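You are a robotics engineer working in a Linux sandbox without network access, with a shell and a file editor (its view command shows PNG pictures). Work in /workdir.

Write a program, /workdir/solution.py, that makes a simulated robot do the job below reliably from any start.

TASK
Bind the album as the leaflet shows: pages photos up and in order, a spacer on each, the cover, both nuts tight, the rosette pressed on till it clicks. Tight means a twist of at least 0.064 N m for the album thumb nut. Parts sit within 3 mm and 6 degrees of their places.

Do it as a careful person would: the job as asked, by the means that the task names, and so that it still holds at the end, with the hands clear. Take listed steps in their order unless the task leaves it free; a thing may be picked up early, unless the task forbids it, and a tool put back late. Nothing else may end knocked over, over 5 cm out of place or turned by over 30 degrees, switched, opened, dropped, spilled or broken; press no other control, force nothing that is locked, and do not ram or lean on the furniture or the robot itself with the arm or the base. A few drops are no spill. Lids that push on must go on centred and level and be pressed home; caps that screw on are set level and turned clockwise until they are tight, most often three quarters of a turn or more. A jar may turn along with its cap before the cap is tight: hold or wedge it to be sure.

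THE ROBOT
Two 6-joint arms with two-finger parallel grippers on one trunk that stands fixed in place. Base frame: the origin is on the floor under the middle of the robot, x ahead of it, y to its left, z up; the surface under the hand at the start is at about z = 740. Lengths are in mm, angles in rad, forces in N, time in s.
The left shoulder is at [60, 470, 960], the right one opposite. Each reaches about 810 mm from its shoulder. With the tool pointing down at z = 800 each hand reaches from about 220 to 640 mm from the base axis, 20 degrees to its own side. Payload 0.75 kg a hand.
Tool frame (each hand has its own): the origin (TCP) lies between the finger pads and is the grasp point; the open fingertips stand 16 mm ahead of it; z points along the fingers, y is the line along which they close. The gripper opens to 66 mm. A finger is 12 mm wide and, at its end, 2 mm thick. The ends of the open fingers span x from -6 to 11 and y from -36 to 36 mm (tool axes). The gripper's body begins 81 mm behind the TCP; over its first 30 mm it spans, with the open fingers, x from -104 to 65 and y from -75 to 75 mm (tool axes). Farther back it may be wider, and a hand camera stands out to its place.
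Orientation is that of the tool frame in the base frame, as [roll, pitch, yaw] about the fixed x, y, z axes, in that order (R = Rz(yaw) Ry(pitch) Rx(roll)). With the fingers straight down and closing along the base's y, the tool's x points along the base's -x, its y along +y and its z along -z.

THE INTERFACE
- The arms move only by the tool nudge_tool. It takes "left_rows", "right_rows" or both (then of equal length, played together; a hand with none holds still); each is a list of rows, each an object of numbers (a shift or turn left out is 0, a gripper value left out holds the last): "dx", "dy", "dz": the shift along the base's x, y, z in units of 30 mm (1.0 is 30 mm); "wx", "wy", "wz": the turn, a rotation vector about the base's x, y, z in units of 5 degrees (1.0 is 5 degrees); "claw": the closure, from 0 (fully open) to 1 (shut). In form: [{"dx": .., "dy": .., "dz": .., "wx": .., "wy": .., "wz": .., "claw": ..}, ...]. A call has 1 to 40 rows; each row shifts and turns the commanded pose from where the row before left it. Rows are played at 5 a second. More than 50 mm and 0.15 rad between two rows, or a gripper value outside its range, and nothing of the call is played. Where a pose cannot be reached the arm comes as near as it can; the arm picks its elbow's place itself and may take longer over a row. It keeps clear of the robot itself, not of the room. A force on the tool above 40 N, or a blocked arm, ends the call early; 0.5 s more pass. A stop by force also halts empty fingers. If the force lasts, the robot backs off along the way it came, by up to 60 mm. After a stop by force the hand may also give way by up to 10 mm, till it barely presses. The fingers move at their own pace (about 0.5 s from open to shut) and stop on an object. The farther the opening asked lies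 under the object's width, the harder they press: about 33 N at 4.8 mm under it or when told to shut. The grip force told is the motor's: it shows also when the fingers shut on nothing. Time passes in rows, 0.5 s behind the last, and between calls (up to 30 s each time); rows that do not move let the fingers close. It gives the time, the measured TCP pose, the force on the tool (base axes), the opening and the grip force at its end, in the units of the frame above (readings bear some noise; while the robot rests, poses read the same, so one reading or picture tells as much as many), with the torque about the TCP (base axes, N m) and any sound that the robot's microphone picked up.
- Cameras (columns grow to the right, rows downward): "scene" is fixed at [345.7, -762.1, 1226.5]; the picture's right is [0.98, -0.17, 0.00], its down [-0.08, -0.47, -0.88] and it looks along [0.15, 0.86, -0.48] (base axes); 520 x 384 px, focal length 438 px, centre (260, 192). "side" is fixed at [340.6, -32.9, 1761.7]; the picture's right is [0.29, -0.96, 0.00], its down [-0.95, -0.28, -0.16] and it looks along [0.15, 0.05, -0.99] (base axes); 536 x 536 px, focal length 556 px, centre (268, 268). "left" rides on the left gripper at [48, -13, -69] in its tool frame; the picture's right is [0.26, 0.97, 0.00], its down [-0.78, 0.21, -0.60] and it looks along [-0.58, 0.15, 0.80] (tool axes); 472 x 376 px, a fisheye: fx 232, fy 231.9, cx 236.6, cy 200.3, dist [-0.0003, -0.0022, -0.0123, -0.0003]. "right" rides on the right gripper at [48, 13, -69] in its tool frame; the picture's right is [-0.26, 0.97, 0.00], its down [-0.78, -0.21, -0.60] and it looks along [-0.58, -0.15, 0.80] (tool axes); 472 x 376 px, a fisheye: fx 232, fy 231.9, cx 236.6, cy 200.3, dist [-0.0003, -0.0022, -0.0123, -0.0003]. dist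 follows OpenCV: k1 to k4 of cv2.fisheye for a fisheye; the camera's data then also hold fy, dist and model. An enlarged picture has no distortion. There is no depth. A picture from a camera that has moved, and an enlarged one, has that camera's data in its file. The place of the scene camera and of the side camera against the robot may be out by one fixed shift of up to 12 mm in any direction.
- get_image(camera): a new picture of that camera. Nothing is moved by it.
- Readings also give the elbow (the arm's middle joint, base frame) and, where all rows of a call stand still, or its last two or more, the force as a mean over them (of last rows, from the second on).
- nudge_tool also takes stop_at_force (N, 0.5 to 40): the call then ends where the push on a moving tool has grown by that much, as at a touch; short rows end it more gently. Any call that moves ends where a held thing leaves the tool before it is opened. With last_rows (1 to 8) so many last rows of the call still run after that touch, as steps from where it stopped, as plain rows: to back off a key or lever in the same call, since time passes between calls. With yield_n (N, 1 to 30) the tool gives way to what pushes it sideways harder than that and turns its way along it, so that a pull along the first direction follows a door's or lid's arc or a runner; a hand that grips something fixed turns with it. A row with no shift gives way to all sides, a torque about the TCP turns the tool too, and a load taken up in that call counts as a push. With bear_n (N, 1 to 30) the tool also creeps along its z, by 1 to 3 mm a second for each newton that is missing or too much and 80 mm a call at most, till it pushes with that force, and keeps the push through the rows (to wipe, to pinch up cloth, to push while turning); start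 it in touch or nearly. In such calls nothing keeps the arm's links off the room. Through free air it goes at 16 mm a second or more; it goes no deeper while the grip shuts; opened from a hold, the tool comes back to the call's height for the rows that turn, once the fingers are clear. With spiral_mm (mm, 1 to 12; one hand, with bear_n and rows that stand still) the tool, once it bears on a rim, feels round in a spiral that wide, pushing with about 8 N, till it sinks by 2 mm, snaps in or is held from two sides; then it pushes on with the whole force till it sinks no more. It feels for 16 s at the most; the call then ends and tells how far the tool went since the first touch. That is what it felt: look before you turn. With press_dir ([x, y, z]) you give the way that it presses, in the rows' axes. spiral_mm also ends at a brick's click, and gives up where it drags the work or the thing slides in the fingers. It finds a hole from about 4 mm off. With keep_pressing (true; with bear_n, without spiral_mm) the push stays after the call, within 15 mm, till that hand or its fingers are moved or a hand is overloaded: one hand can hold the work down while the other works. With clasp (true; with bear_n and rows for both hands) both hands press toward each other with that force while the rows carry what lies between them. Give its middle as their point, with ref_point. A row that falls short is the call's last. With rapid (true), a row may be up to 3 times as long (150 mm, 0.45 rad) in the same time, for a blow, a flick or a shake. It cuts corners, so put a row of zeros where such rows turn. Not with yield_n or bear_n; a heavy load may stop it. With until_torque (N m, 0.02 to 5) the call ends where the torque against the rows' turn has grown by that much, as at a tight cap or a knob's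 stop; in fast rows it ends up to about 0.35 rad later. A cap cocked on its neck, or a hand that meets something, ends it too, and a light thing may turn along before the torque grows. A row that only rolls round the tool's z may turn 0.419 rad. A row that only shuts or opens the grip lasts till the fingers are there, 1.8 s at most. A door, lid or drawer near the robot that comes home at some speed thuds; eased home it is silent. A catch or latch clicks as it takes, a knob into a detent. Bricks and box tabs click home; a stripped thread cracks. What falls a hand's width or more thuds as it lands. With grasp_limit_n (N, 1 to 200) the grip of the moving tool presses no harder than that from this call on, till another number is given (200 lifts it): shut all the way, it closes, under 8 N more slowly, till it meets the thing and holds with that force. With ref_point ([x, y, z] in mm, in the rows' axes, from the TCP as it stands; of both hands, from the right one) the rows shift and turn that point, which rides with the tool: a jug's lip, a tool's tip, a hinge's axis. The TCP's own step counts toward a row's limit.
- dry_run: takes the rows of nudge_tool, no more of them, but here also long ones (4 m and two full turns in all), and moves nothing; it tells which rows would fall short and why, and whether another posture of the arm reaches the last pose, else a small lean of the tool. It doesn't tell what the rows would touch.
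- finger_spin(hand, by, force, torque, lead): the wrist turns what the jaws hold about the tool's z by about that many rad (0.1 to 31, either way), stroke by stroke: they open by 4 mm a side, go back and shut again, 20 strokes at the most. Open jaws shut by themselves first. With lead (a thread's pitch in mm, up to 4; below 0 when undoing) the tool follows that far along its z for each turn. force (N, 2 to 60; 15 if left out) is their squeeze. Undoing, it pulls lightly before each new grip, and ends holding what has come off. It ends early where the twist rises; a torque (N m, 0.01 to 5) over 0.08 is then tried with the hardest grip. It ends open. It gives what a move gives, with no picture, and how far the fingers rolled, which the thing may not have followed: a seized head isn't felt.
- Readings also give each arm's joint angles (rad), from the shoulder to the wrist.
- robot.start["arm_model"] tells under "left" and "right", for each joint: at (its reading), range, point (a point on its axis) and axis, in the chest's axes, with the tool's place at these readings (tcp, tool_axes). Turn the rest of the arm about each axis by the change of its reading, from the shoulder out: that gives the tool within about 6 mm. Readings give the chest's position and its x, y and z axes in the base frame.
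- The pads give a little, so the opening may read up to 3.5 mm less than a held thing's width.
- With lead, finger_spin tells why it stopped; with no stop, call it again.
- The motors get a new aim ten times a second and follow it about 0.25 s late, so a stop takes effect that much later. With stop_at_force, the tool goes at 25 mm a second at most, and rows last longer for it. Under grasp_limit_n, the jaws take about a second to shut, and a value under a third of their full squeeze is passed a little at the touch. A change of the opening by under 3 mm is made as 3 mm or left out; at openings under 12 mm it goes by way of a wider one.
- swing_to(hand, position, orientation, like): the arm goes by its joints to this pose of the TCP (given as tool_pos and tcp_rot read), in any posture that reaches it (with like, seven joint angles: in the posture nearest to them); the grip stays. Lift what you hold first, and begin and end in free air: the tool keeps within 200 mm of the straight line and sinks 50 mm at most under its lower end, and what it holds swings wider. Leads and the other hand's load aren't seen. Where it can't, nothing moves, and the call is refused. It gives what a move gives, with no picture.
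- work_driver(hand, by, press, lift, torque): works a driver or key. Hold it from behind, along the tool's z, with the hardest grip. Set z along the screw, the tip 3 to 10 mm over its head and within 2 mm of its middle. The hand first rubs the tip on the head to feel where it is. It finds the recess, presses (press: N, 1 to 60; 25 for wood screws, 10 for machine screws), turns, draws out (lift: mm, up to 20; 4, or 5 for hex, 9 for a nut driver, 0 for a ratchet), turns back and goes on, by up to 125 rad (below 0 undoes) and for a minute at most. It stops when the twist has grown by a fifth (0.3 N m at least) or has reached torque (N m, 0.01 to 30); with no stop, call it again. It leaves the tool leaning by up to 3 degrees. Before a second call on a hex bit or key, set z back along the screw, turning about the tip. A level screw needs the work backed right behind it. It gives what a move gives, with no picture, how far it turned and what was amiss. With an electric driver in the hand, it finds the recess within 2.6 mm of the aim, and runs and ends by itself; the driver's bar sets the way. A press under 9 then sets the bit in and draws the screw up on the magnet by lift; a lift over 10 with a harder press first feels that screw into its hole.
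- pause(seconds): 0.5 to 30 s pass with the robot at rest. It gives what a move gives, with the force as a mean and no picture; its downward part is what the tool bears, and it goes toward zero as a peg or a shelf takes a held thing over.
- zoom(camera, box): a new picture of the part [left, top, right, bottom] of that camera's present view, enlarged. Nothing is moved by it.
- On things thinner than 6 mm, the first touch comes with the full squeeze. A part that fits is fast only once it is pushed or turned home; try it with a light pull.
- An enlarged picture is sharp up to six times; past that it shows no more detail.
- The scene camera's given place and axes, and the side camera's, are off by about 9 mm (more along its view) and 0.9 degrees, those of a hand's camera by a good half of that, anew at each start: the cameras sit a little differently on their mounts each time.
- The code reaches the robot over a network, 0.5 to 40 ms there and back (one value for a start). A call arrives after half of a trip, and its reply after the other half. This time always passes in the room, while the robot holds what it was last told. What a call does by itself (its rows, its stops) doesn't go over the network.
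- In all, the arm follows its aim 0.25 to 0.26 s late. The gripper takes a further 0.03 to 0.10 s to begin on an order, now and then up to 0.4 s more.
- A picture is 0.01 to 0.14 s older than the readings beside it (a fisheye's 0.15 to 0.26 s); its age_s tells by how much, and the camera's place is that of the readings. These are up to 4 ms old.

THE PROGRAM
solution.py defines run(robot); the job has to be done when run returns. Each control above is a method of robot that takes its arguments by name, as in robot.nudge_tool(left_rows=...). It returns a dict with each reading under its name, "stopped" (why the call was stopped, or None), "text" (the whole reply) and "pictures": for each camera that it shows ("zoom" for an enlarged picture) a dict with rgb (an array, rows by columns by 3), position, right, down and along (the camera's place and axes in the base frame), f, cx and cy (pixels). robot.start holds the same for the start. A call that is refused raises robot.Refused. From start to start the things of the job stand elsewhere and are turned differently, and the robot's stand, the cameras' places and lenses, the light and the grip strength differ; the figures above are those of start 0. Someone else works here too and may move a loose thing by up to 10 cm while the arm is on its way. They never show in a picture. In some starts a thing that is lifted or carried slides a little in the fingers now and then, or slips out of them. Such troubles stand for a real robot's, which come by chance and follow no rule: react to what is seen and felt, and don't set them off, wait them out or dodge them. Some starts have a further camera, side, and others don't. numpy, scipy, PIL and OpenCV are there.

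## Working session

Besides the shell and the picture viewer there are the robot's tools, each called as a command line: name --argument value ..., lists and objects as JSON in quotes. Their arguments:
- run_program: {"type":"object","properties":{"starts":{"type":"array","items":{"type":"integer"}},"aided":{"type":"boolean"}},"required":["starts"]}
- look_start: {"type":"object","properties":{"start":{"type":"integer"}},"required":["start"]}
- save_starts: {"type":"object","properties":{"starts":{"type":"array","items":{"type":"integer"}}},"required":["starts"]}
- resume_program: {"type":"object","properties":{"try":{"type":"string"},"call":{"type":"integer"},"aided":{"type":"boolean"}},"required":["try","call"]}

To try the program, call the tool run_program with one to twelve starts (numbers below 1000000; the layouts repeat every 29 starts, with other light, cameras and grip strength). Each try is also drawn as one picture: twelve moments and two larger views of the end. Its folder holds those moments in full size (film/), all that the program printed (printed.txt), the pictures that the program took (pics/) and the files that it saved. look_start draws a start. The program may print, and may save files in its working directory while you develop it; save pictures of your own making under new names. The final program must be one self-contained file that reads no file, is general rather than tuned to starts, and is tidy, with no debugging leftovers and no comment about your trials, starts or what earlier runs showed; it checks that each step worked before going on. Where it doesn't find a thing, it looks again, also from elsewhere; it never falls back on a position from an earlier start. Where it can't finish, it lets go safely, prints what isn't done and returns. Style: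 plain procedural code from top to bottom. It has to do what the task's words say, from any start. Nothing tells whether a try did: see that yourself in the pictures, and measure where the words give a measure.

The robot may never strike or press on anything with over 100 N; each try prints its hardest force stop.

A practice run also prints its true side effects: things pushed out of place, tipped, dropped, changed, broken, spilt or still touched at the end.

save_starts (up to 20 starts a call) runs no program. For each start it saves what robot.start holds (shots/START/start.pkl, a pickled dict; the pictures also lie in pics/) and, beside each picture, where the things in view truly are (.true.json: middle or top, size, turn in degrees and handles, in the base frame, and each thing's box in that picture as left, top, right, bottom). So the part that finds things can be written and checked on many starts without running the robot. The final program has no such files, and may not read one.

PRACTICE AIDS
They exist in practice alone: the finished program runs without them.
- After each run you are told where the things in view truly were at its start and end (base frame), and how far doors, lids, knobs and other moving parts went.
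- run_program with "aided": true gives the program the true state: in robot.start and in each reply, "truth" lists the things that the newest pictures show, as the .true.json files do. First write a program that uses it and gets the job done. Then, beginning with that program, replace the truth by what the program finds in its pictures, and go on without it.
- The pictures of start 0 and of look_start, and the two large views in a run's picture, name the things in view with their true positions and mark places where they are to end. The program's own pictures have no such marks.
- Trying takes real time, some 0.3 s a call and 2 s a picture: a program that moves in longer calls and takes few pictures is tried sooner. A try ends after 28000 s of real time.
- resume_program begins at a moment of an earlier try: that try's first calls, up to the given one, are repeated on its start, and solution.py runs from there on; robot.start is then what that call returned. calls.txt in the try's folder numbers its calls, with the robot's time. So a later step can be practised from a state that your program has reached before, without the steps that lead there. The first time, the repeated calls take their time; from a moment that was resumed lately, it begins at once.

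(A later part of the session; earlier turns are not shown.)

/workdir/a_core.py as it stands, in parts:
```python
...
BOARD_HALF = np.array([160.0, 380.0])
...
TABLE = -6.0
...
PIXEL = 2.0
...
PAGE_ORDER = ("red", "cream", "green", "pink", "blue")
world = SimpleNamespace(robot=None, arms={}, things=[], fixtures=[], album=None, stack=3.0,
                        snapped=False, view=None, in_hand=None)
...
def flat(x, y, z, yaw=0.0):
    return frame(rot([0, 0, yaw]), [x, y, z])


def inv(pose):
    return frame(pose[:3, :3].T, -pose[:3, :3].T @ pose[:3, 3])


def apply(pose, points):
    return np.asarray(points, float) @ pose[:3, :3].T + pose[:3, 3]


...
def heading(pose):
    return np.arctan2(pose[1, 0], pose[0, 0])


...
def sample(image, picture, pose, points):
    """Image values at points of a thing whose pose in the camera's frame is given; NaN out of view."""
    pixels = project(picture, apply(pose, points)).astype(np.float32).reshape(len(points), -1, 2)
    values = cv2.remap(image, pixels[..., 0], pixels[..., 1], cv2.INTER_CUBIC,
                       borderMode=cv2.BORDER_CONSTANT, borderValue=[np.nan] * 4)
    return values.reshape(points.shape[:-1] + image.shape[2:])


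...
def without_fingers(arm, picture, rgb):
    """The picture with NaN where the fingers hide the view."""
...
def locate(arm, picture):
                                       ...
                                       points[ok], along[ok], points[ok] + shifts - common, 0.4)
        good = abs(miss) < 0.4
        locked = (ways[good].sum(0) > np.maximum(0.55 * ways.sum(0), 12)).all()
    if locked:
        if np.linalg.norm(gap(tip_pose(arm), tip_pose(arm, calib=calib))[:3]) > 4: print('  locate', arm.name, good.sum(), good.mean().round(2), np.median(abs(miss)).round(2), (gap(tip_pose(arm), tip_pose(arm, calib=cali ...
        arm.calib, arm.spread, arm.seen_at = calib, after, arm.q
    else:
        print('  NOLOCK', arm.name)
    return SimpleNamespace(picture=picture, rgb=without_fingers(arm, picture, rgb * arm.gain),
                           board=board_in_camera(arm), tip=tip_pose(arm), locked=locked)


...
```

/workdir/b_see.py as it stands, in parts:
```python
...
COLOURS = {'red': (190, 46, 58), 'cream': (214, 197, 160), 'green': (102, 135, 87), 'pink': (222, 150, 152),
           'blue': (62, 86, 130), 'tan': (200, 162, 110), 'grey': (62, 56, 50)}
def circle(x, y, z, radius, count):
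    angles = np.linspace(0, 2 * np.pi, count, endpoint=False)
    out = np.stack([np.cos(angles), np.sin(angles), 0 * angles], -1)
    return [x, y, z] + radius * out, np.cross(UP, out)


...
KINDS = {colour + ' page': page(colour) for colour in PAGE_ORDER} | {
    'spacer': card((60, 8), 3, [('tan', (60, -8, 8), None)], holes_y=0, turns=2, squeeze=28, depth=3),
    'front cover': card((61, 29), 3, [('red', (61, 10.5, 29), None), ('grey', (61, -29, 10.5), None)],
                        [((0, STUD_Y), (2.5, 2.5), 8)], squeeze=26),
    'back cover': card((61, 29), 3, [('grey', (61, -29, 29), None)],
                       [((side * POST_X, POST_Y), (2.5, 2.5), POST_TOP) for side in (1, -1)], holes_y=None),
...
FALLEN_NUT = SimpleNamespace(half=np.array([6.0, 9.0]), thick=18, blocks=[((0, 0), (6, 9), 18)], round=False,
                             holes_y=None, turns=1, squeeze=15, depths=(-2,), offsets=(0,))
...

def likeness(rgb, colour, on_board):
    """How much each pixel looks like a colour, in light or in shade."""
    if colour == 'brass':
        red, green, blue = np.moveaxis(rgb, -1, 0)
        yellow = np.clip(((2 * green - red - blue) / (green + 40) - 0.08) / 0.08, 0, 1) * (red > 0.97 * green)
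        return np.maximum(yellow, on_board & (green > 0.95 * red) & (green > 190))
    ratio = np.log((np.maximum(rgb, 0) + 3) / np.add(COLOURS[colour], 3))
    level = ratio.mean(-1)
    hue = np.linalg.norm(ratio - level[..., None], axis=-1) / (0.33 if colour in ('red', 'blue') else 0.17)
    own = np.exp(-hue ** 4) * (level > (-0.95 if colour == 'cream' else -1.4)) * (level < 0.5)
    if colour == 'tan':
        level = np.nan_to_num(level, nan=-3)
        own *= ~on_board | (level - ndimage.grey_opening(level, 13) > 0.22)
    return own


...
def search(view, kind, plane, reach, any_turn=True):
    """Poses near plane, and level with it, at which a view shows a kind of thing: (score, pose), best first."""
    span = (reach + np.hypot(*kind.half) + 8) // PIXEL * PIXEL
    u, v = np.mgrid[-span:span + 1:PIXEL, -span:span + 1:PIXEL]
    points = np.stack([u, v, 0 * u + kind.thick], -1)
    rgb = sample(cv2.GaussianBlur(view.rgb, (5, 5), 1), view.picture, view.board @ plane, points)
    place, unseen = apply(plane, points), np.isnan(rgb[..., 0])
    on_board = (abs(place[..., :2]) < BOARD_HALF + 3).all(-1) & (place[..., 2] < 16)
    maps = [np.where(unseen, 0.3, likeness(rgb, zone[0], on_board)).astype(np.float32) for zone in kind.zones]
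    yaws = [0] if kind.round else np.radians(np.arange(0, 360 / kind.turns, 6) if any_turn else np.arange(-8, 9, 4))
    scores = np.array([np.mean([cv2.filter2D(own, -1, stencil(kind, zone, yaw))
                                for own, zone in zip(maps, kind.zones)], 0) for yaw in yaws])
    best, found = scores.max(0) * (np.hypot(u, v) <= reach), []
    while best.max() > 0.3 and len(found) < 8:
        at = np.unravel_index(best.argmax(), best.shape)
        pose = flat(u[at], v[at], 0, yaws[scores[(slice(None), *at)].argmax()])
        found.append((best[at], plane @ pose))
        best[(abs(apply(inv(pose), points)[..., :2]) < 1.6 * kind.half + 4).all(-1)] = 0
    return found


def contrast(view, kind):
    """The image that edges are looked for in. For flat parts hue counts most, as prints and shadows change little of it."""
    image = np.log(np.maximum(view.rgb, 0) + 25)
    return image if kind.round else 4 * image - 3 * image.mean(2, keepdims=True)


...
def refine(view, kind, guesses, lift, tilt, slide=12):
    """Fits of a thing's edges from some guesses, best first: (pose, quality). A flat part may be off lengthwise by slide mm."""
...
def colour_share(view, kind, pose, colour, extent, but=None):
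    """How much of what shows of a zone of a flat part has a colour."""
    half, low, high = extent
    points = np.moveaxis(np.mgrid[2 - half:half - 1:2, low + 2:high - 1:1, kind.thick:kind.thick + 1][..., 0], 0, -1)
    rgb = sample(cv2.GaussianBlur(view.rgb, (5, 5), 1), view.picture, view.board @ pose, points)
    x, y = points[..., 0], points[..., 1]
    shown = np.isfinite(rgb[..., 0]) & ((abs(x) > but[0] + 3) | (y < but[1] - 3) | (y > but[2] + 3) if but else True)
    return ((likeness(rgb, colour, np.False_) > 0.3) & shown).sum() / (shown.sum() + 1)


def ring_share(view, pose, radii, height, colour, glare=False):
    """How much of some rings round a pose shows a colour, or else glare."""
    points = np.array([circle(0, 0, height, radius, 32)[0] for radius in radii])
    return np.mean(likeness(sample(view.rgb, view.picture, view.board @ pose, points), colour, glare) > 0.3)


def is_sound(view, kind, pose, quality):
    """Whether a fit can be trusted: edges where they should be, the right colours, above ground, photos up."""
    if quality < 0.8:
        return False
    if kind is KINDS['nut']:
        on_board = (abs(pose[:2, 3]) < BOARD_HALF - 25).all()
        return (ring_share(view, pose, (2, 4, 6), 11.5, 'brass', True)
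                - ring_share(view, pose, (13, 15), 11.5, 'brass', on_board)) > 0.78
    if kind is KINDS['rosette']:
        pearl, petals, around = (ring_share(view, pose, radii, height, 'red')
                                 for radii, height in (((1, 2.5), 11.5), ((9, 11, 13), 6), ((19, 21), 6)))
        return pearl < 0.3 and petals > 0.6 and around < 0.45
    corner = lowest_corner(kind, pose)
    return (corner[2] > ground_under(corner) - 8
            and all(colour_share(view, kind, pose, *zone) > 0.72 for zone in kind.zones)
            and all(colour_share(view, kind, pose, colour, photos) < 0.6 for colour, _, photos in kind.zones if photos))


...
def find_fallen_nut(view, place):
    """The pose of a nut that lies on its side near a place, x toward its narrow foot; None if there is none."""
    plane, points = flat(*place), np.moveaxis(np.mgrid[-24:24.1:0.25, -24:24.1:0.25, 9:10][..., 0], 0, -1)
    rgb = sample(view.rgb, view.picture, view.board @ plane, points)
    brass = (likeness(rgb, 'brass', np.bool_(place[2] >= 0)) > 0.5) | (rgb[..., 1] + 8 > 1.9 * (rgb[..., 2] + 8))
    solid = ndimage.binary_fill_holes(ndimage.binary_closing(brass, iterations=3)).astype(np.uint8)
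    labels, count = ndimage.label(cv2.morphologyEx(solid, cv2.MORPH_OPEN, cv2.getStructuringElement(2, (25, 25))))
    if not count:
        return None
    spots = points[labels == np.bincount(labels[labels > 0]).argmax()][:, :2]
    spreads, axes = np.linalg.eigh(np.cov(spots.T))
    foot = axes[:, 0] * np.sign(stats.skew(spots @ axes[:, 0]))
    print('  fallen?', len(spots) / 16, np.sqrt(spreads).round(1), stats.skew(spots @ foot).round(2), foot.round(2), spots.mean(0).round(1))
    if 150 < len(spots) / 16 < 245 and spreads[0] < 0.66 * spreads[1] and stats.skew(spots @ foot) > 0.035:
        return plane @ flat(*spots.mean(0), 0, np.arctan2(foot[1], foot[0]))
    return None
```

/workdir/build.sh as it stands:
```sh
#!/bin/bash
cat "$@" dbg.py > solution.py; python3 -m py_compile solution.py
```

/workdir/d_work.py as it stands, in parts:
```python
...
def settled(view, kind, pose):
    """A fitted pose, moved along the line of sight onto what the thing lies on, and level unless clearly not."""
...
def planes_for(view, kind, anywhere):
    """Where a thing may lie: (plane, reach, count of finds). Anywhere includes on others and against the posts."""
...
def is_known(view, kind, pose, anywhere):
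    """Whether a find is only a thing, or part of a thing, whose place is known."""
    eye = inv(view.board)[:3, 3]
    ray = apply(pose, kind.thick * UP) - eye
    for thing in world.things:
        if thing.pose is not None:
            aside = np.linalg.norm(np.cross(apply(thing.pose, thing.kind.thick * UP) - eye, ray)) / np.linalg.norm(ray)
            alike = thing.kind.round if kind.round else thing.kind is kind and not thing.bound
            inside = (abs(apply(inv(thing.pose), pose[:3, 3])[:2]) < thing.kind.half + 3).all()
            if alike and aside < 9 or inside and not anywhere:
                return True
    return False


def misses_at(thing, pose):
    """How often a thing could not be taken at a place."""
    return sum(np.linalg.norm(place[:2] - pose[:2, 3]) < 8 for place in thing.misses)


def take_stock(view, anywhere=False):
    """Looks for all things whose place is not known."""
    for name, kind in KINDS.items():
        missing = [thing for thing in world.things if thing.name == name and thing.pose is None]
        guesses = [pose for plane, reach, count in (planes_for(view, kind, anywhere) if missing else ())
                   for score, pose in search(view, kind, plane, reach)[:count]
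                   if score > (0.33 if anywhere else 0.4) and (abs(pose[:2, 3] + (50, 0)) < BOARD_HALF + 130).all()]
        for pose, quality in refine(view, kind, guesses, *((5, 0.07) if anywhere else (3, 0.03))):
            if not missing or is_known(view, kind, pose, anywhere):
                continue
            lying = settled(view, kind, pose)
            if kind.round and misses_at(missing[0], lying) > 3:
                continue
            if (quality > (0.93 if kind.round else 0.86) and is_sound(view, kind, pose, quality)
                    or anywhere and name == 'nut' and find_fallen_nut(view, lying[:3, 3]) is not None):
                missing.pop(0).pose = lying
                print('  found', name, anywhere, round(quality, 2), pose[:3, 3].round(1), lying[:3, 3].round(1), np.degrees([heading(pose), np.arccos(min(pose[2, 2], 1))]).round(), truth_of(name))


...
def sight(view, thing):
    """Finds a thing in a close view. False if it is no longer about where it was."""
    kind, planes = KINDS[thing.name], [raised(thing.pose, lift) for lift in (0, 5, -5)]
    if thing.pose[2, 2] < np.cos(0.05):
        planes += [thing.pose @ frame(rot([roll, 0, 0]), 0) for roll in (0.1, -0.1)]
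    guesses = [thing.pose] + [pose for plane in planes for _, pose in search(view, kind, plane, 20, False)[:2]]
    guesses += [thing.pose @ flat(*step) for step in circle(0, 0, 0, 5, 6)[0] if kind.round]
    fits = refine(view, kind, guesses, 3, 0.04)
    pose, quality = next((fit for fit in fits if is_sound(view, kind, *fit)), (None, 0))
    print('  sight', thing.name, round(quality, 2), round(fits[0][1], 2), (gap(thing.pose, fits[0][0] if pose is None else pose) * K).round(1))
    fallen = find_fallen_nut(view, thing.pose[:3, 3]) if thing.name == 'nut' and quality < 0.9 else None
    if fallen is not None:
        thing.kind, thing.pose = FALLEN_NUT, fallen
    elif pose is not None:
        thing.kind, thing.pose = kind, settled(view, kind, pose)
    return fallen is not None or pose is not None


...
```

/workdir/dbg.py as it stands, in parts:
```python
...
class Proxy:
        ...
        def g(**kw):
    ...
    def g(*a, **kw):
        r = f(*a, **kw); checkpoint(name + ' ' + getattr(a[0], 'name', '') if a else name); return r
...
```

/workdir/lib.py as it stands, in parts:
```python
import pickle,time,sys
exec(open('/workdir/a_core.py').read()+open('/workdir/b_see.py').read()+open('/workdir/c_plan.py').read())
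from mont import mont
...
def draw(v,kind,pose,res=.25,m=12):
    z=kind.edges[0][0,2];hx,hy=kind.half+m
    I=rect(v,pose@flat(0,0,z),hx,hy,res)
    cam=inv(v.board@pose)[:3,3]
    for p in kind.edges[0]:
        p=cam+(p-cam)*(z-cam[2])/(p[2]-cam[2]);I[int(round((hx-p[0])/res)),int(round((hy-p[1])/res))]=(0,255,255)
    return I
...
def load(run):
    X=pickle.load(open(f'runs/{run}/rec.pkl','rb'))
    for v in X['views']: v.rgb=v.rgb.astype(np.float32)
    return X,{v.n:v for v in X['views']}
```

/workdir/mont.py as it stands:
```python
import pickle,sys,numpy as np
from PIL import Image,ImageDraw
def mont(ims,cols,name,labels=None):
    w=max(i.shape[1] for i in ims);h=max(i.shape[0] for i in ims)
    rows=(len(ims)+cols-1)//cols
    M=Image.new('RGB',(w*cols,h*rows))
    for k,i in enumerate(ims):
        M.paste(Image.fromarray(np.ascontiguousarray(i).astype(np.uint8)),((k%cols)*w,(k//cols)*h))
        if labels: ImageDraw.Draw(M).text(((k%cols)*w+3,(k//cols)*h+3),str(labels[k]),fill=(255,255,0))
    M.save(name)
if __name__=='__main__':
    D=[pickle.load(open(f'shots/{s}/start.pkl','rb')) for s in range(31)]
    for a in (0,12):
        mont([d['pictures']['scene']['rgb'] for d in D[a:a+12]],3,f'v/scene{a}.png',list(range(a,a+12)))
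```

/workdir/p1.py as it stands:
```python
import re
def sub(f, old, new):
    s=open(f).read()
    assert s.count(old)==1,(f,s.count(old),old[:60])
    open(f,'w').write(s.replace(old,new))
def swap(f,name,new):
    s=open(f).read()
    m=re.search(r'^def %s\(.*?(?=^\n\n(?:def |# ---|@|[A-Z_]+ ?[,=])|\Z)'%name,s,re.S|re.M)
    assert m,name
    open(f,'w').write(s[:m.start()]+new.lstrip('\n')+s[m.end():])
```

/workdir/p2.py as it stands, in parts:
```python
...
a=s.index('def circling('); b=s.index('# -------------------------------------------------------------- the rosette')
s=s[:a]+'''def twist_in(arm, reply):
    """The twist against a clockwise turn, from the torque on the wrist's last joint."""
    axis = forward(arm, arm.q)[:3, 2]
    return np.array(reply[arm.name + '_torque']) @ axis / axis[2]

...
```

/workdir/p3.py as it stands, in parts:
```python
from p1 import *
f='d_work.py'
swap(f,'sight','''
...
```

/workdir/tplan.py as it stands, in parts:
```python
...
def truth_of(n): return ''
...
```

View /workdir/v/a.png

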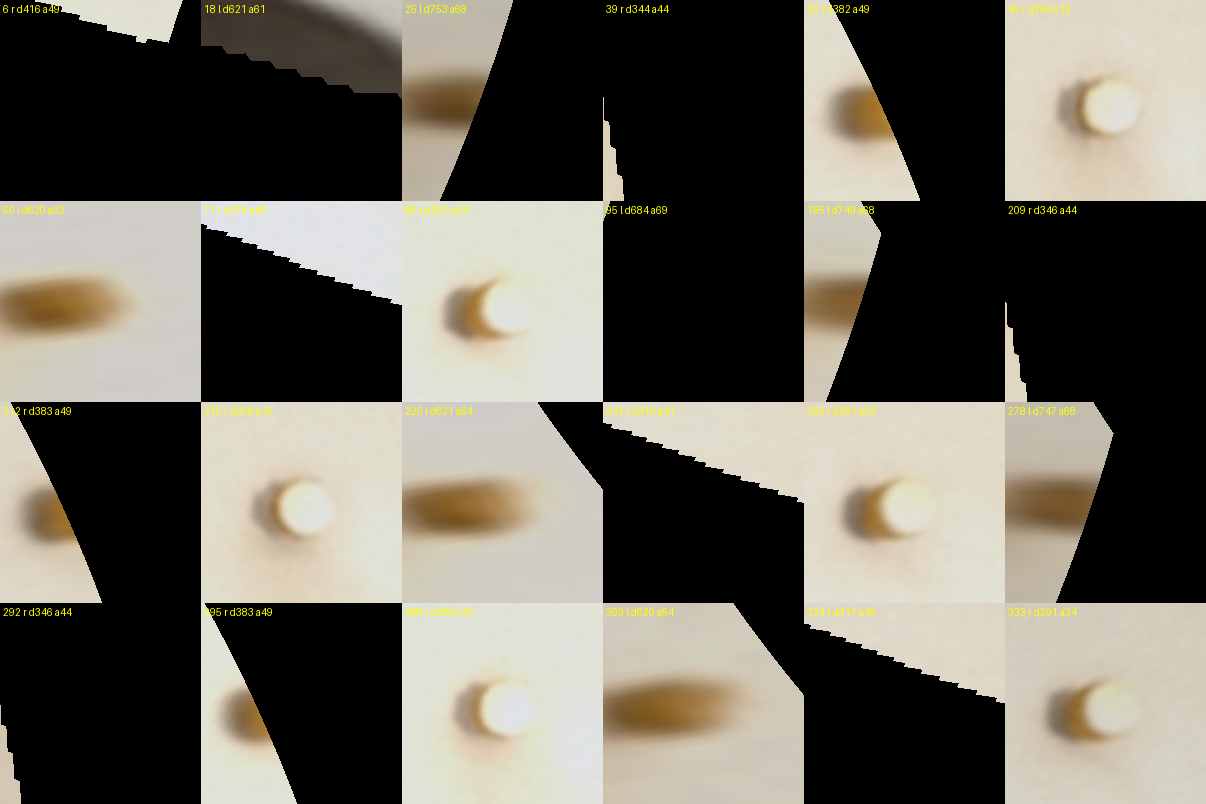

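```bash
cd /workdir && cat > p4.py <<'EOF'
from p1 import *
swap('b_see.py','likeness','''
def likeness(view, rgb, colour, on_board=np.False_):
    """How much each pixel looks like a colour, in light or in shade. On the board, glare counts as brass."""
    if colour == 'brass':
        red, green, blue = np.moveaxis(rgb, -1, 0)
        yellow = np.clip(((2 * green - red - blue) / (green + 40) - 0.08) / 0.08, 0, 1) * (red > 0.97 * green)
        glare = (green > 0.95 * red) & (green > 190) | (green > 0.96 * view.white[1])
        return np.maximum(yellow, on_board & glare)
    ratio = np.log((np.maximum(rgb, 0) + 3) / np.add(COLOURS[colour], 3))
    level = ratio.mean(-1)
    hue = np.linalg.norm(ratio - level[..., None], axis=-1) / (0.33 if colour in ('red', 'blue') else 0.17)
    own = np.exp(-hue ** 4) * (level > (-0.95 if colour == 'cream' else -1.4)) * (level < 0.5)
    if colour == 'tan':
        level = np.nan_to_num(level, nan=-3)
        own *= ~on_board | (level - ndimage.grey_opening(level, 13) > 0.22)
    return own
''')
sub('b_see.py',"likeness(rgb, zone[0], on_board)","likeness(view, rgb, zone[0], on_board)")
sub('b_see.py',"likeness(rgb, colour, np.False_)","likeness(view, rgb, colour)")
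sub('b_see.py',"likeness(rgb, 'brass', np.bool_(place[2] >= 0))","likeness(view, rgb, 'brass', np.bool_(place[2] >= 0))")
swap('b_see.py','ring_share','''
def rings(view, pose, radii, height):
    """The colours on some rings round a pose."""
    points = np.array([circle(0, 0, height, radius, 32)[0] for radius in radii])
    return sample(view.rgb, view.picture, view.board @ pose, points)
''')
sub('b_see.py','''        return (ring_share(view, pose, (2, 4, 6), 11.5, 'brass', True)
                - ring_share(view, pose, (13, 15), 11.5, 'brass', on_board)) > 0.78
''','''        top, around = rings(view, pose, (2, 4, 6), 11.5), rings(view, pose, (13, 15), 11.5)
        return (np.mean((likeness(view, top, 'brass') > 0.3) | (top[..., 1] > 175))
                - np.mean(likeness(view, around, 'brass', on_board) > 0.3)) > 0.78
''')
sub('b_see.py',"(ring_share(view, pose, radii, height, 'red')","(np.mean(likeness(view, rings(view, pose, radii, height), 'red') > 0.3)")
sub('b_see.py','''def contrast(view, kind):''','''def specks(view, place, reach):
    """Poses all round each small dark spot on the table near a place, as a nut's top may glare as white as the table."""
    plane = flat(*place[:2], TABLE)
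    points = np.moveaxis(np.mgrid[-reach:reach:PIXEL, -reach:reach:PIXEL, 8:9][..., 0], 0, -1)
    blue = np.nan_to_num(sample(view.rgb, view.picture, view.board @ plane, points)[..., 2])
    table, places = ndimage.grey_closing(blue, 19), apply(plane, points)
    bare = ndimage.binary_erosion((table > 120) & (blue > 0), iterations=2) & (abs(places[..., :2]) > BOARD_HALF).any(-1)
    labels, count = ndimage.label(bare & (blue < 0.8 * table))
    spots = [places[labels == label] for label in range(1, count + 1)]
    return [flat(*(spot.mean(0) + step)[:2], TABLE) for spot in spots if len(spot) > 6 and np.ptp(spot, axis=0).max() < 40
            for radius, steps in ((0, 1), (6, 6), (12, 12)) for step in circle(0, 0, 0, radius, steps)[0]]


def contrast(view, kind):''')
sub('a_core.py',"rgb=without_fingers(arm, picture, rgb * arm.gain),\n","rgb=without_fingers(arm, picture, rgb * arm.gain), white=255 * arm.gain,\n")
EOF
python3 p4.py
python3 - <<'EOF'
import re
s=open('/workdir/lib.py').read()
s=s.replace("    for v in X['views']: v.rgb=v.rgb.astype(np.float32)\n","    for v in X['views']: fix(v)\n")
s+='''
def fix(v):
    v.rgb=v.rgb.astype(np.float32)
    if not hasattr(v,'white'):
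        raw=v.picture['rgb'].astype(np.float32);ok=np.isfinite(v.rgb[...,0])&(raw.min(2)>30)
        v.white=255*np.median(v.rgb[ok]/raw[ok],0)
    return v
'''
open('/workdir/lib.py','w').write(s)
EOF
cat > t100.py <<'EOF'
from lib import *
ims=[];labs=[]
for run in sys.argv[1:]:
    X,V=load(run)
    T=[t for k,kw,r in X['rec'][:45] for t in r.get('truth',[])]
    c=np.array([t['centre'] for t in T if 'board' in t['name']][0]);c[2]=746
    N={tuple((np.array(t['centre'])-c).round()) for t in T if 'nut' in t['name']}
    N=np.array(list(N))
    for n,v in V.items():
        if v.tip[2,3]<85 or n>46 and not run.endswith('t3') or n>100: continue
        eye=inv(v.board)[:3,3];kind=KINDS['nut'];t0=time.time()
        G=specks(v,eye,330);G=[g for g in G if (abs(g[:2,3]+(50,0))<BOARD_HALF+130).all()]
        G0=[p for s,p in search(v,kind,flat(*eye[:2],0),330) if s>0.4 and (abs(p[:2,3]+(50,0))<BOARD_HALF+130).all()]
        res=[]
        for tag,GG in (('c',G0),('s',G)):
            seen=[]
            for pose,q in refine(v,kind,GG,3,.03):
                if q>0.93 and is_sound(v,kind,pose,q) and all(np.linalg.norm(pose[:2,3]-s)>4 for s in seen):
                    seen.append(pose[:2,3])
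                    d=np.linalg.norm(N[:,:2]-pose[:2,3],axis=1).min()
                    res.append('%s%s d%d'%(tag,pose[:3,3].round().astype(int),d))
                    if d>9 or tag=='s': ims.append(draw(v,kind,pose,.3,18));labs.append('%s %d %s d%d'%(run[-2:],n,tag,d))
        if G or G0: print(run,n,len(G0),len(G)//19,res,round(time.time()-t0,1))
mont(ims[:42],7,'v/a.png',labs[:42])
EOF
python3 t100.py $(ls runs | grep ^038)
```

```text
038_start10 6 2 1 ['c[  18 -247    0] d0', 'c[  34 -390    1] d12', 's[  39 -397   -5] d4', 's[  36 -392   -5] d9'] 0.3
038_start10 18 4 1 ['c[-29 133   1] d383'] 0.2
038_start10 25 6 1 ['c[-134  176    1] d449', 'c[-30 176   1] d426', 'c[-30 136   2] d385'] 0.2
038_start10 28 5 2 [] 0.5
038_start10 33 8 3 ['c[  17 -247    0] d0', 's[  36 -393   -6] d9', 's[  47 -382   -6] d18'] 0.5
038_start10 36 2 1 ['c[  31 -398    1] d10', 'c[  18 -247    0] d0', 's[  39 -399   -5] d3', 's[  34 -398   -4] d8'] 0.3
038_start14 6 1 1 ['c[  -4 -415    1] d10', 's[  -1 -421   -5] d3', 's[  -3 -417   -6] d7'] 0.2
038_start14 18 6 1 ['c[ 38 148   0] d521'] 0.3
038_start14 25 2 2 ['c[-60 326  -1] d664'] 0.2
038_start14 28 2 0 [] 0.1
038_start14 33 1 4 ['c[  -7 -412    1] d14', 's[  -1 -422   -6] d2', 's[-172 -329   -7] d0', 's[  -5 -414   -6] d11'] 0.6
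038_start14 36 1 3 ['c[  -6 -422    1] d7', 's[  -3 -423   -4] d4', 's[-172 -329   -6] d0'] 0.5
038_start14 39 1 2 ['c[-166 -330    1] d5', 's[-174 -329   -9] d1', 's[-169 -329   -3] d3'] 0.4
038_start15 6 4 3 ['c[  19 -358    1] d0', 's[-123 -410   -6] d7'] 0.7
038_start15 18 8 1 ['c[ 35 146   0] d504'] 0.3
038_start15 25 2 0 [] 0.1
038_start15 28 2 2 [] 0.5
038_start15 33 8 3 ['c[-125 -406    1] d11', 'c[  18 -357    2] d1', 's[-123 -417   -6] d0', 's[-125 -407   -6] d10'] 0.6
038_start15 36 2 1 ['c[-126 -415    3] d4', 'c[  20 -358    0] d0', 's[-125 -416   -2] d2'] 0.2
038_start17 6 3 1 ['c[-148 -103    3] d0', 'c[-216  -42    0] d5', 's[-217  -39   -5] d2'] 0.2
038_start17 18 6 1 ['c[-216  -33    3] d5', 'c[ 36 145   0] d308', 's[-217  -34   -2] d3'] 0.3
038_start17 25 5 0 ['c[-149 -103    1] d0', 'c[ 37 149   0] d312', 'c[ 65 146   0] d327'] 0.1
038_start17 28 7 1 ['c[-131  176    1] d230', 's[ 182 -142   -7] d332', 's[ 181 -135   -6] d330', 's[ 183 -130   -7] d332'] 0.4
038_start17 33 2 1 ['c[-149 -103    4] d0', 'c[-218  -41    3] d4', 's[-219  -40   -3] d3'] 0.2
038_start17 36 1 0 [] 0.0
038_start18 6 8 1 ['c[ -95 -404    0] d5', 's[ -94 -410   -7] d0'] 0.3
038_start18 18 6 0 ['c[-153  -14    0] d0', 'c[ 36 150   1] d250'] 0.1
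038_start18 25 4 0 [] 0.1
038_start18 28 3 3 ['s[230 153  -5] d418', 's[238 151  -6] d424'] 0.8
038_start18 33 8 2 ['c[-154  -15    1] d1', 'c[ -98 -399    1] d11', 's[ -95 -406   -5] d3', 's[ -93 -413   -9] d3', 's[ -97 -401   -5] d10'] 0.4
038_start18 36 1 1 ['c[ -99 -407    2] d5', 's[ -97 -408   -2] d3', 's[ -93 -410   -8] d0'] 0.2
038_start18 39 0 2 [] 0.2
038_start18 42 1 0 ['c[-157  -19    0] d6'] 0.0
038_start18 45 1 1 ['c[-101 -410    2] d6', 's[ -96 -410   -5] d1'] 0.2
038_start20 6 8 2 ['c[-158  -56    1] d0', 'c[-117 -389   -1] d6', 's[-158  -54   -5] d1', 's[-116 -395   -6] d1'] 0.5
038_start20 18 4 0 ['c[ 65 149   0] d302'] 0.1
038_start20 25 3 1 ['c[-158  -54    1] d2'] 0.1
038_start20 28 1 0 [] 0.1
038_start20 33 4 3 ['c[-158  -55    0] d0', 'c[-120 -383    0] d13', 's[-157  -55   -4] d1', 's[-118 -390   -5] d5', 's[-117 -395   -6] d1', 's[-119 -386   -6] d9'] 0.5
038_start20 36 2 1 ['c[-121 -392    1] d5', 's[-119 -393   -2] d3'] 0.2
038_start21 6 3 6 ['c[ -58 -421    1] d10', 'c[-121 -417    1] d6', 's[ -55 -431   -6] d0', 's[-121 -421   -5] d1', 's[ -58 -422   -5] d10', 's[ -56 -427   -4] d4', 's[-122 -414   -5] d9'] 1.4
038_start21 18 2 4 ['c[ 37 147   0] d585'] 0.7
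038_start21 21 1 1 [] 0.2
038_start21 28 1 2 [] 0.4
038_start21 31 6 0 ['c[ 36 147  -1] d585'] 0.1
038_start21 36 8 4 ['c[-125 -411    2] d12', 'c[ -64 -413   -1] d20', 's[-123 -418   -4] d5', 's[ -59 -423   -6] d9', 's[ -61 -418   -5] d14'] 0.9
038_start21 39 2 2 ['c[-123 -421    0] d3', 'c[ -58 -429   -1] d3', 's[-121 -423   -6] d0', 's[ -55 -431   -7] d0', 's[ -60 -428   -4] d6'] 0.5
038_start22 6 0 2 [] 0.5
038_start22 18 3 0 [] 0.1
038_start22 25 1 0 [] 0.1
038_start22 28 2 1 [] 0.2
038_start22 33 2 0 ['c[-146  -34    1] d0'] 0.1
038_start22 36 0 1 ['s[-199 -397   -5] d6'] 0.2
038_start22 39 6 1 ['c[-192 -401    1] d6', 's[-195 -402   -4] d2'] 0.3
038_start24 6 8 5 ['c[   2 -416    1] d11', 'c[ -45 -417    1] d9', 's[   6 -423   -5] d3', 's[ -42 -422   -4] d3', 's[   3 -417   -6] d10', 's[ -41 -428   -8] d2', 's[ -45 -417   -5] d9'] 1.3
038_start24 18 8 4 ['c[-66 320   0] d746'] 0.9
038_start24 25 5 2 ['c[ 63 231   0] d659'] 0.3
038_start24 28 4 0 ['c[ 36 145   0] d571', 'c[-101  144    0] d573'] 0.1
038_start24 33 5 2 [] 0.2
038_start24 36 2 2 ['c[ -47 -423    1] d7', 'c[  -2 -422    2] d10', 's[ -44 -425   -4] d2', 's[   5 -425   -5] d3', 's[   0 -423   -5] d8'] 0.5
038_start25 6 1 0 ['c[ -85 -107    0] d0'] 0.1
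038_start25 18 5 0 ['c[ -85 -107    0] d0'] 0.1
038_start25 25 3 2 [] 0.5
038_start25 28 2 2 [] 0.5
038_start25 33 8 2 ['c[ -85 -107    0] d0'] 0.3
038_start25 36 2 1 ['c[-176 -259    0] d2', 'c[ -87 -108    1] d2', 's[-175 -256   -6] d0', 's[-176 -260   -2] d3'] 0.3
038_start25 39 1 1 ['c[-169 -261    1] d6', 's[-173 -258   -5] d2', 's[-176 -256   -9] d1'] 0.2
038_start25 42 2 1 ['c[-179 -254    2] d5', 'c[ -85 -107    0] d0', 's[-178 -255   -3] d3', 's[-172 -258   -7] d2'] 0.3
038_start25 45 1 2 ['c[-178 -264    2] d7', 's[-177 -261   -2] d4'] 0.5
038_start28 6 3 2 ['c[  21 -393    1] d9', 'c[ -83 -426    2] d9', 's[  27 -399   -7] d0', 's[  22 -393   -6] d8', 's[ -82 -430   -4] d4', 's[ -80 -435   -7] d0', 's[  37 -385   -6] d16'] 0.5
038_start28 18 2 0 [] 0.1
038_start28 25 2 1 [] 0.1
038_start28 28 3 2 [] 0.5
038_start28 33 2 4 ['c[  19 -390    1] d12', 'c[ -85 -425    2] d10', 's[  26 -397   -5] d2', 's[  18 -389   -4] d13', 's[ -82 -432   -5] d3', 's[ -85 -425   -5] d10'] 0.8
038_start28 36 2 2 ['c[ -86 -434    2] d5', 'c[  17 -400    2] d11', 's[ -84 -434   -2] d4', 's[  24 -399   -4] d4', 's[  28 -399   -8] d0', 's[  18 -400   -4] d9'] 0.4
038_start28 39 2 2 ['c[  25 -399    2] d3', 'c[ -80 -434   -1] d1', 's[  26 -399   -3] d1', 's[ -81 -435   -6] d0', 's[ -81 -431   -5] d4'] 0.4
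038_start3 6 4 0 ['c[  37 -346    0] d0'] 0.1
038_start3 18 6 0 ['c[-29 175   1] d526', 'c[-29 134   1] d485'] 0.1
038_start3 25 2 0 [] 0.1
038_start3 28 1 0 [] 0.1
038_start3 33 1 0 [] 0.0
038_start3 36 1 0 ['c[  37 -347    1] d1'] 0.0
038_start3 39 1 0 ['c[  38 -347    1] d0'] 0.1
038_start3 42 0 1 [] 0.1
038_start3 45 0 1 ['s[-229 -427   -8] d0'] 0.2
038_start3 50 6 1 [] 0.3
038_start3 55 1 1 [] 0.3
038_start3 60 1 1 [] 0.2
038_start3 68 1 1 [] 0.2
038_start3 71 5 0 [] 0.1
038_start3 74 1 2 ['c[  37 -346    1] d1'] 0.4
038_start3 80 0 1 [] 0.2
038_start3 90 2 1 [] 0.3
038_start3 95 2 1 [] 0.2
```

View /workdir/v/a.png

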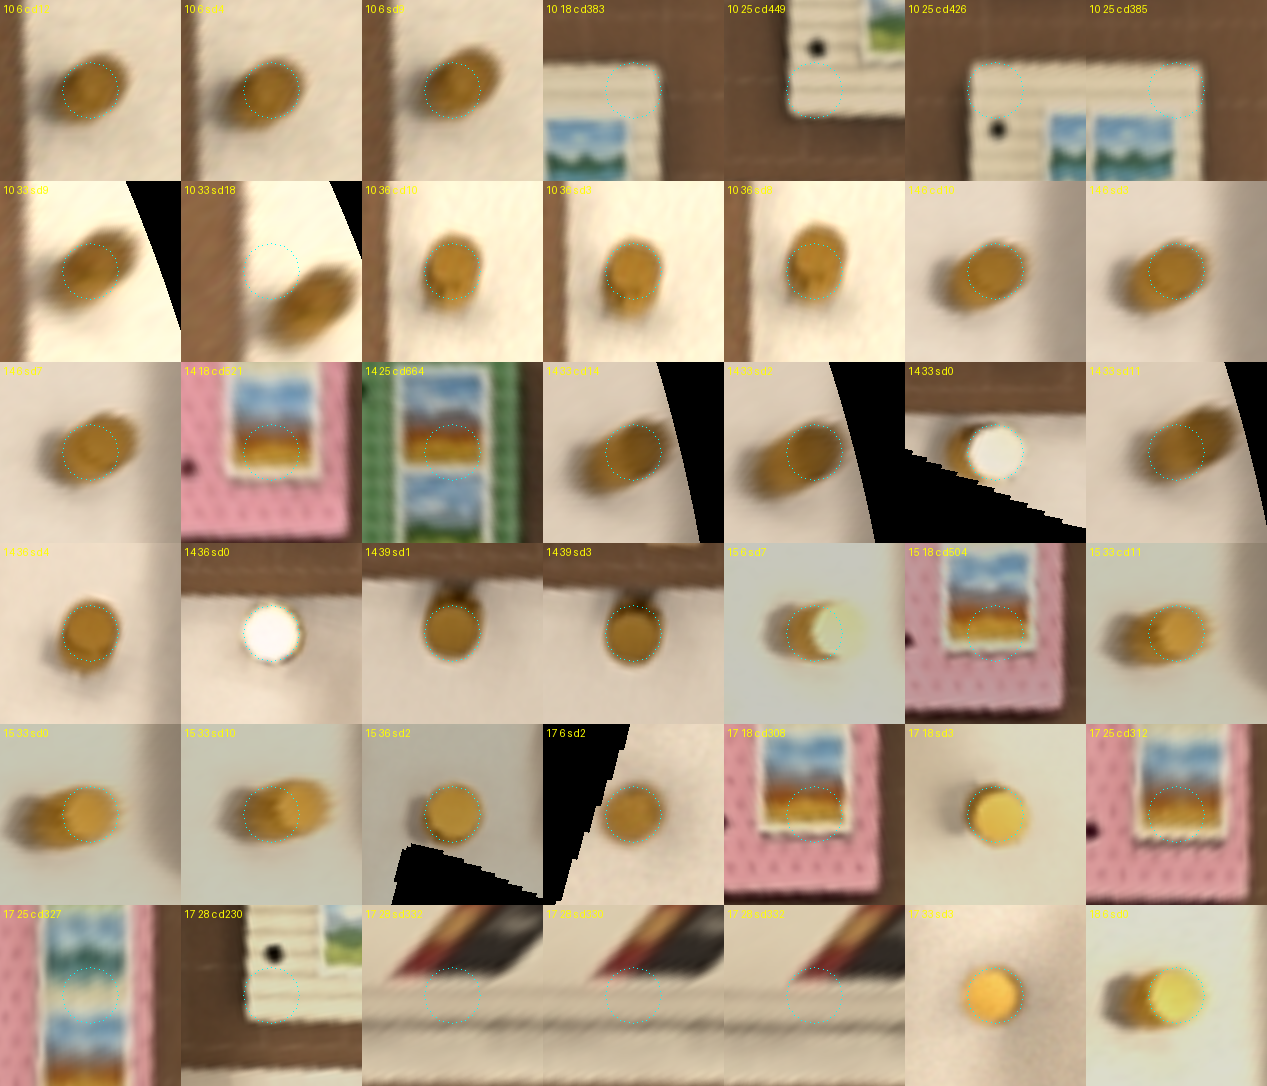

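```bash
cd /workdir && cat > p4.py <<'EOF'
from p1 import *
swap('b_see.py','specks','''
def specks(view, place, reach):
    """Poses all round each small dark spot on the table near a place, as a nut's top may glare as white as that."""
    points = np.moveaxis(np.mgrid[-reach:reach:PIXEL, -reach:reach:PIXEL, 8:9][..., 0], 0, -1) + np.r_[place[:2], TABLE]
    blue = np.nan_to_num(sample(view.rgb, view.picture, view.board, points)[..., 2])
    table = ndimage.grey_closing(blue, 19)
    beside = (abs(points[..., :2]) > BOARD_HALF).any(-1) & (points[..., 0] < BOARD_HALF[0])
    labels, count = ndimage.label(ndimage.binary_erosion((table > 120) & (blue > 0), iterations=2)
                                  & beside & (blue < 0.8 * table))
    spots = [points[labels == label] for label in range(1, count + 1)]
    return [flat(*(spot.mean(0) + step)[:2], TABLE) for spot in spots if len(spot) > 6 and np.ptp(spot, 0).max() < 40
            for radius, steps in ((0, 1), (6, 6), (12, 12)) for step in circle(0, 0, 0, radius, steps)[0]]
''')
swap('d_work.py','take_stock','''
def guesses_for(view, name, anywhere):
    """Poses, on the board or near it, at which a view may show a thing."""
    kind = KINDS[name]
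    guesses = [pose for plane, reach, count in planes_for(view, kind, anywhere)
               for score, pose in search(view, kind, plane, reach)[:count] if score > (0.33 if anywhere else 0.4)]
    guesses += specks(view, inv(view.board)[:3, 3], 170) if name == 'nut' else []
    return [pose for pose in guesses if (abs(pose[:2, 3] + (50, 0)) < BOARD_HALF + 130).all()]


def take_stock(view, anywhere=False):
    """Looks for all things whose place is not known. The round ones come last, as photos can look like them."""
    for name, kind in KINDS.items():
        unplaced = [thing for thing in world.things if thing.pose is None]
        missing = [thing for thing in unplaced if thing.name == name]
        if not missing or kind.round and not all(thing.kind.round for thing in unplaced):
            continue
        for pose, quality in refine(view, kind, guesses_for(view, name, anywhere), *((5, 0.07) if anywhere else (3, 0.03))):
            lying = settled(view, kind, pose)
            if not missing or is_known(view, kind, pose, anywhere) or kind.round and misses_at(missing[0], lying) > 3:
                continue
            may_have_fallen = anywhere and name == 'nut' and missing[0].misses
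            if (quality > (0.93 if kind.round else 0.86) and is_sound(view, kind, pose, quality)
                    or may_have_fallen and find_fallen_nut(view, lying[:3, 3]) is not None):
                missing.pop(0).pose = lying
                print('  found', name, anywhere, round(quality, 2), pose[:3, 3].round(1), lying[:3, 3].round(1), np.degrees([heading(pose), np.arccos(min(pose[2, 2], 1))]).round(), truth_of(name))
''')
sub('d_work.py','''    guesses += [thing.pose @ flat(*step) for step in circle(0, 0, 0, 5, 6)[0] if kind.round]
''','''    guesses += [thing.pose @ flat(*step) for step in circle(0, 0, 0, 5, 6)[0] if kind.round]
    guesses += specks(view, thing.pose[:3, 3], 36) if thing.name == 'nut' else []
''')
sub('d_work.py',"if alike and aside < 9 or inside and not anywhere:","if alike and aside < (13 if kind.round else 9) or inside and not anywhere:")
sub('b_see.py','''        return (np.mean((likeness(view, top, 'brass') > 0.3) | (top[..., 1] > 175))
''','''        return (np.mean((likeness(view, top, 'brass', np.True_) > 0.3) | (top[..., 1] > 175) & ~on_board)
''')
EOF
python3 p4.py; grep -n "misses" d_work.py
```

```text
86:def misses_at(thing, pose):
88:    return sum(np.linalg.norm(place[:2] - pose[:2, 3]) < 8 for place in thing.misses)
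109:            if not missing or is_known(view, kind, pose, anywhere) or kind.round and misses_at(missing[0], lying) > 3:
111:            may_have_fallen = anywhere and name == 'nut' and missing[0].misses
178:    kind, before, misses = thing.kind, thing.pose, misses_at(thing, thing.pose)
179:    over = grasp_pose(kind, before, hold, 24 + 10 * (misses % 3))
182:        thing.misses.append(before[:3, 3])
191:        glide(arm, raised(goal, -min(misses, 1)), 3, free=False)
198:    thing.misses.append(thing.pose[:3, 3])
247:        thing.misses = thing.misses[:-1]
322:        kind, misses = thing.kind, misses_at(thing, thing.pose)
329:        trouble += 8 * max(misses - 1, 0)
765:    world.things = [SimpleNamespace(name=name, kind=KINDS[name], pose=None, bound=False, misses=[], shoves=[])
```

```bash
cd /workdir && python3 - <<'EOF'
from p1 import *
sub('d_work.py',"may_have_fallen = anywhere and name == 'nut' and missing[0].misses","may_have_fallen = anywhere and name == 'nut' and world.in_hand is not None")
EOF
cat > t101.py <<'EOF'
from lib import *
exec(open('d_work.py').read())
truth_of=lambda n:''
import io,contextlib
for run in sys.argv[1:]:
    X,V=load(run)
    T=[t for k,kw,r in X['rec'][:46] for t in r.get('truth',[])]
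    c=np.array([t['centre'] for t in T if 'board' in t['name']][0]);c[2]=746
    N={n:np.array(list({tuple((np.array(t['centre'])-c).round()) for t in T if n in t['name']})) for n in ('nut','rosette')}
    names = ['back cover'] + [name for colour in PAGE_ORDER for name in (colour + ' page', 'spacer')]
    world.things = [SimpleNamespace(name=name, kind=KINDS[name], pose=None, bound=False, misses=[], shoves=[]) for name in names + ['front cover', 'nut', 'nut', 'rosette']]
    out=[]
    for n,v in V.items():
        if n<24 or v.tip[2,3]<85 or n>60: continue
        before=[t for t in world.things if t.pose is None]
        with contextlib.redirect_stdout(io.StringIO()): take_stock(v)
        out+=['%d %s d%d'%(n,t.name,np.linalg.norm(N[t.name][:,:2]-t.pose[:2,3],axis=1).min()) for t in before if t.pose is not None and t.kind.round]
        if all(t.pose is not None for t in world.things): break
    print(run,out,'MISSING',[t.name for t in world.things if t.pose is None])
    for n,v in V.items():
        for name,g,a,r in v.fits:
            if name=='nut' and a==(3,0.04):
                th=SimpleNamespace(name='nut',kind=KINDS['nut'],pose=g[0])
                with contextlib.redirect_stdout(io.StringIO()): ok=sight(v,th)
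                if (not ok or th.kind is FALLEN_NUT) and g[0][1,3]<100: print('    sight fails',n,round(r[0][1],2),g[0][:3,3].round())
                if ok and g[0][1,3]>100: print('    sight false',n,th.kind is FALLEN_NUT)
EOF
python3 t101.py $(ls runs | grep ^038)
```

```text
038_start10 ['33 nut d0', '36 nut d3', '36 rosette d0'] MISSING []
038_start14 ['36 nut d1', '36 nut d0', '36 rosette d1'] MISSING []
038_start15 ['33 nut d2', '33 nut d0', '36 rosette d0'] MISSING []
    sight false 94 True
    sight false 166 True
038_start17 ['36 rosette d1'] MISSING ['nut', 'nut']
038_start18 ['45 nut d1'] MISSING ['nut', 'rosette']
    sight fails 82 0.54 [-125.  -73.    0.]
038_start20 ['36 nut d2', '36 rosette d0'] MISSING ['nut']
038_start21 ['36 nut d2', '36 nut d12', '39 rosette d1'] MISSING []
038_start22 ['39 nut d1', '39 rosette d0'] MISSING ['nut']
038_start24 ['33 rosette d0', '36 nut d1', '36 nut d3'] MISSING []
038_start25 ['45 nut d1'] MISSING ['nut', 'rosette']
038_start28 [] MISSING ['nut', 'nut', 'rosette']
    sight fails 68 0.83 [-125.  -97.    0.]
038_start3 ['36 nut d0', '36 rosette d3', '45 nut d1'] MISSING []
    sight false 131 True
    sight false 158 True
    sight false 351 True
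```

```bash
cd /workdir && ./build.sh a_core.py b_see.py c_plan.py d_work.py && (timeout 500 python3 t70.py 2>&1 | tail -5 | cut -c1-200); cp a_core.py a_core_v39.py; cp b_see.py b_see_v39.py; cp c_plan.py c_plan_v39.py; cp d_work.py d_work_v39.py; ./build.sh a_core.py b_see.py c_plan.py d_work.py
```

```text
Traceback (most recent call last):
  File "/workdir/t70.py", line 24, in <module>
    setup(int(sys.argv[1]))
              ~~~~~~~~^^^
IndexError: list index out of range
```

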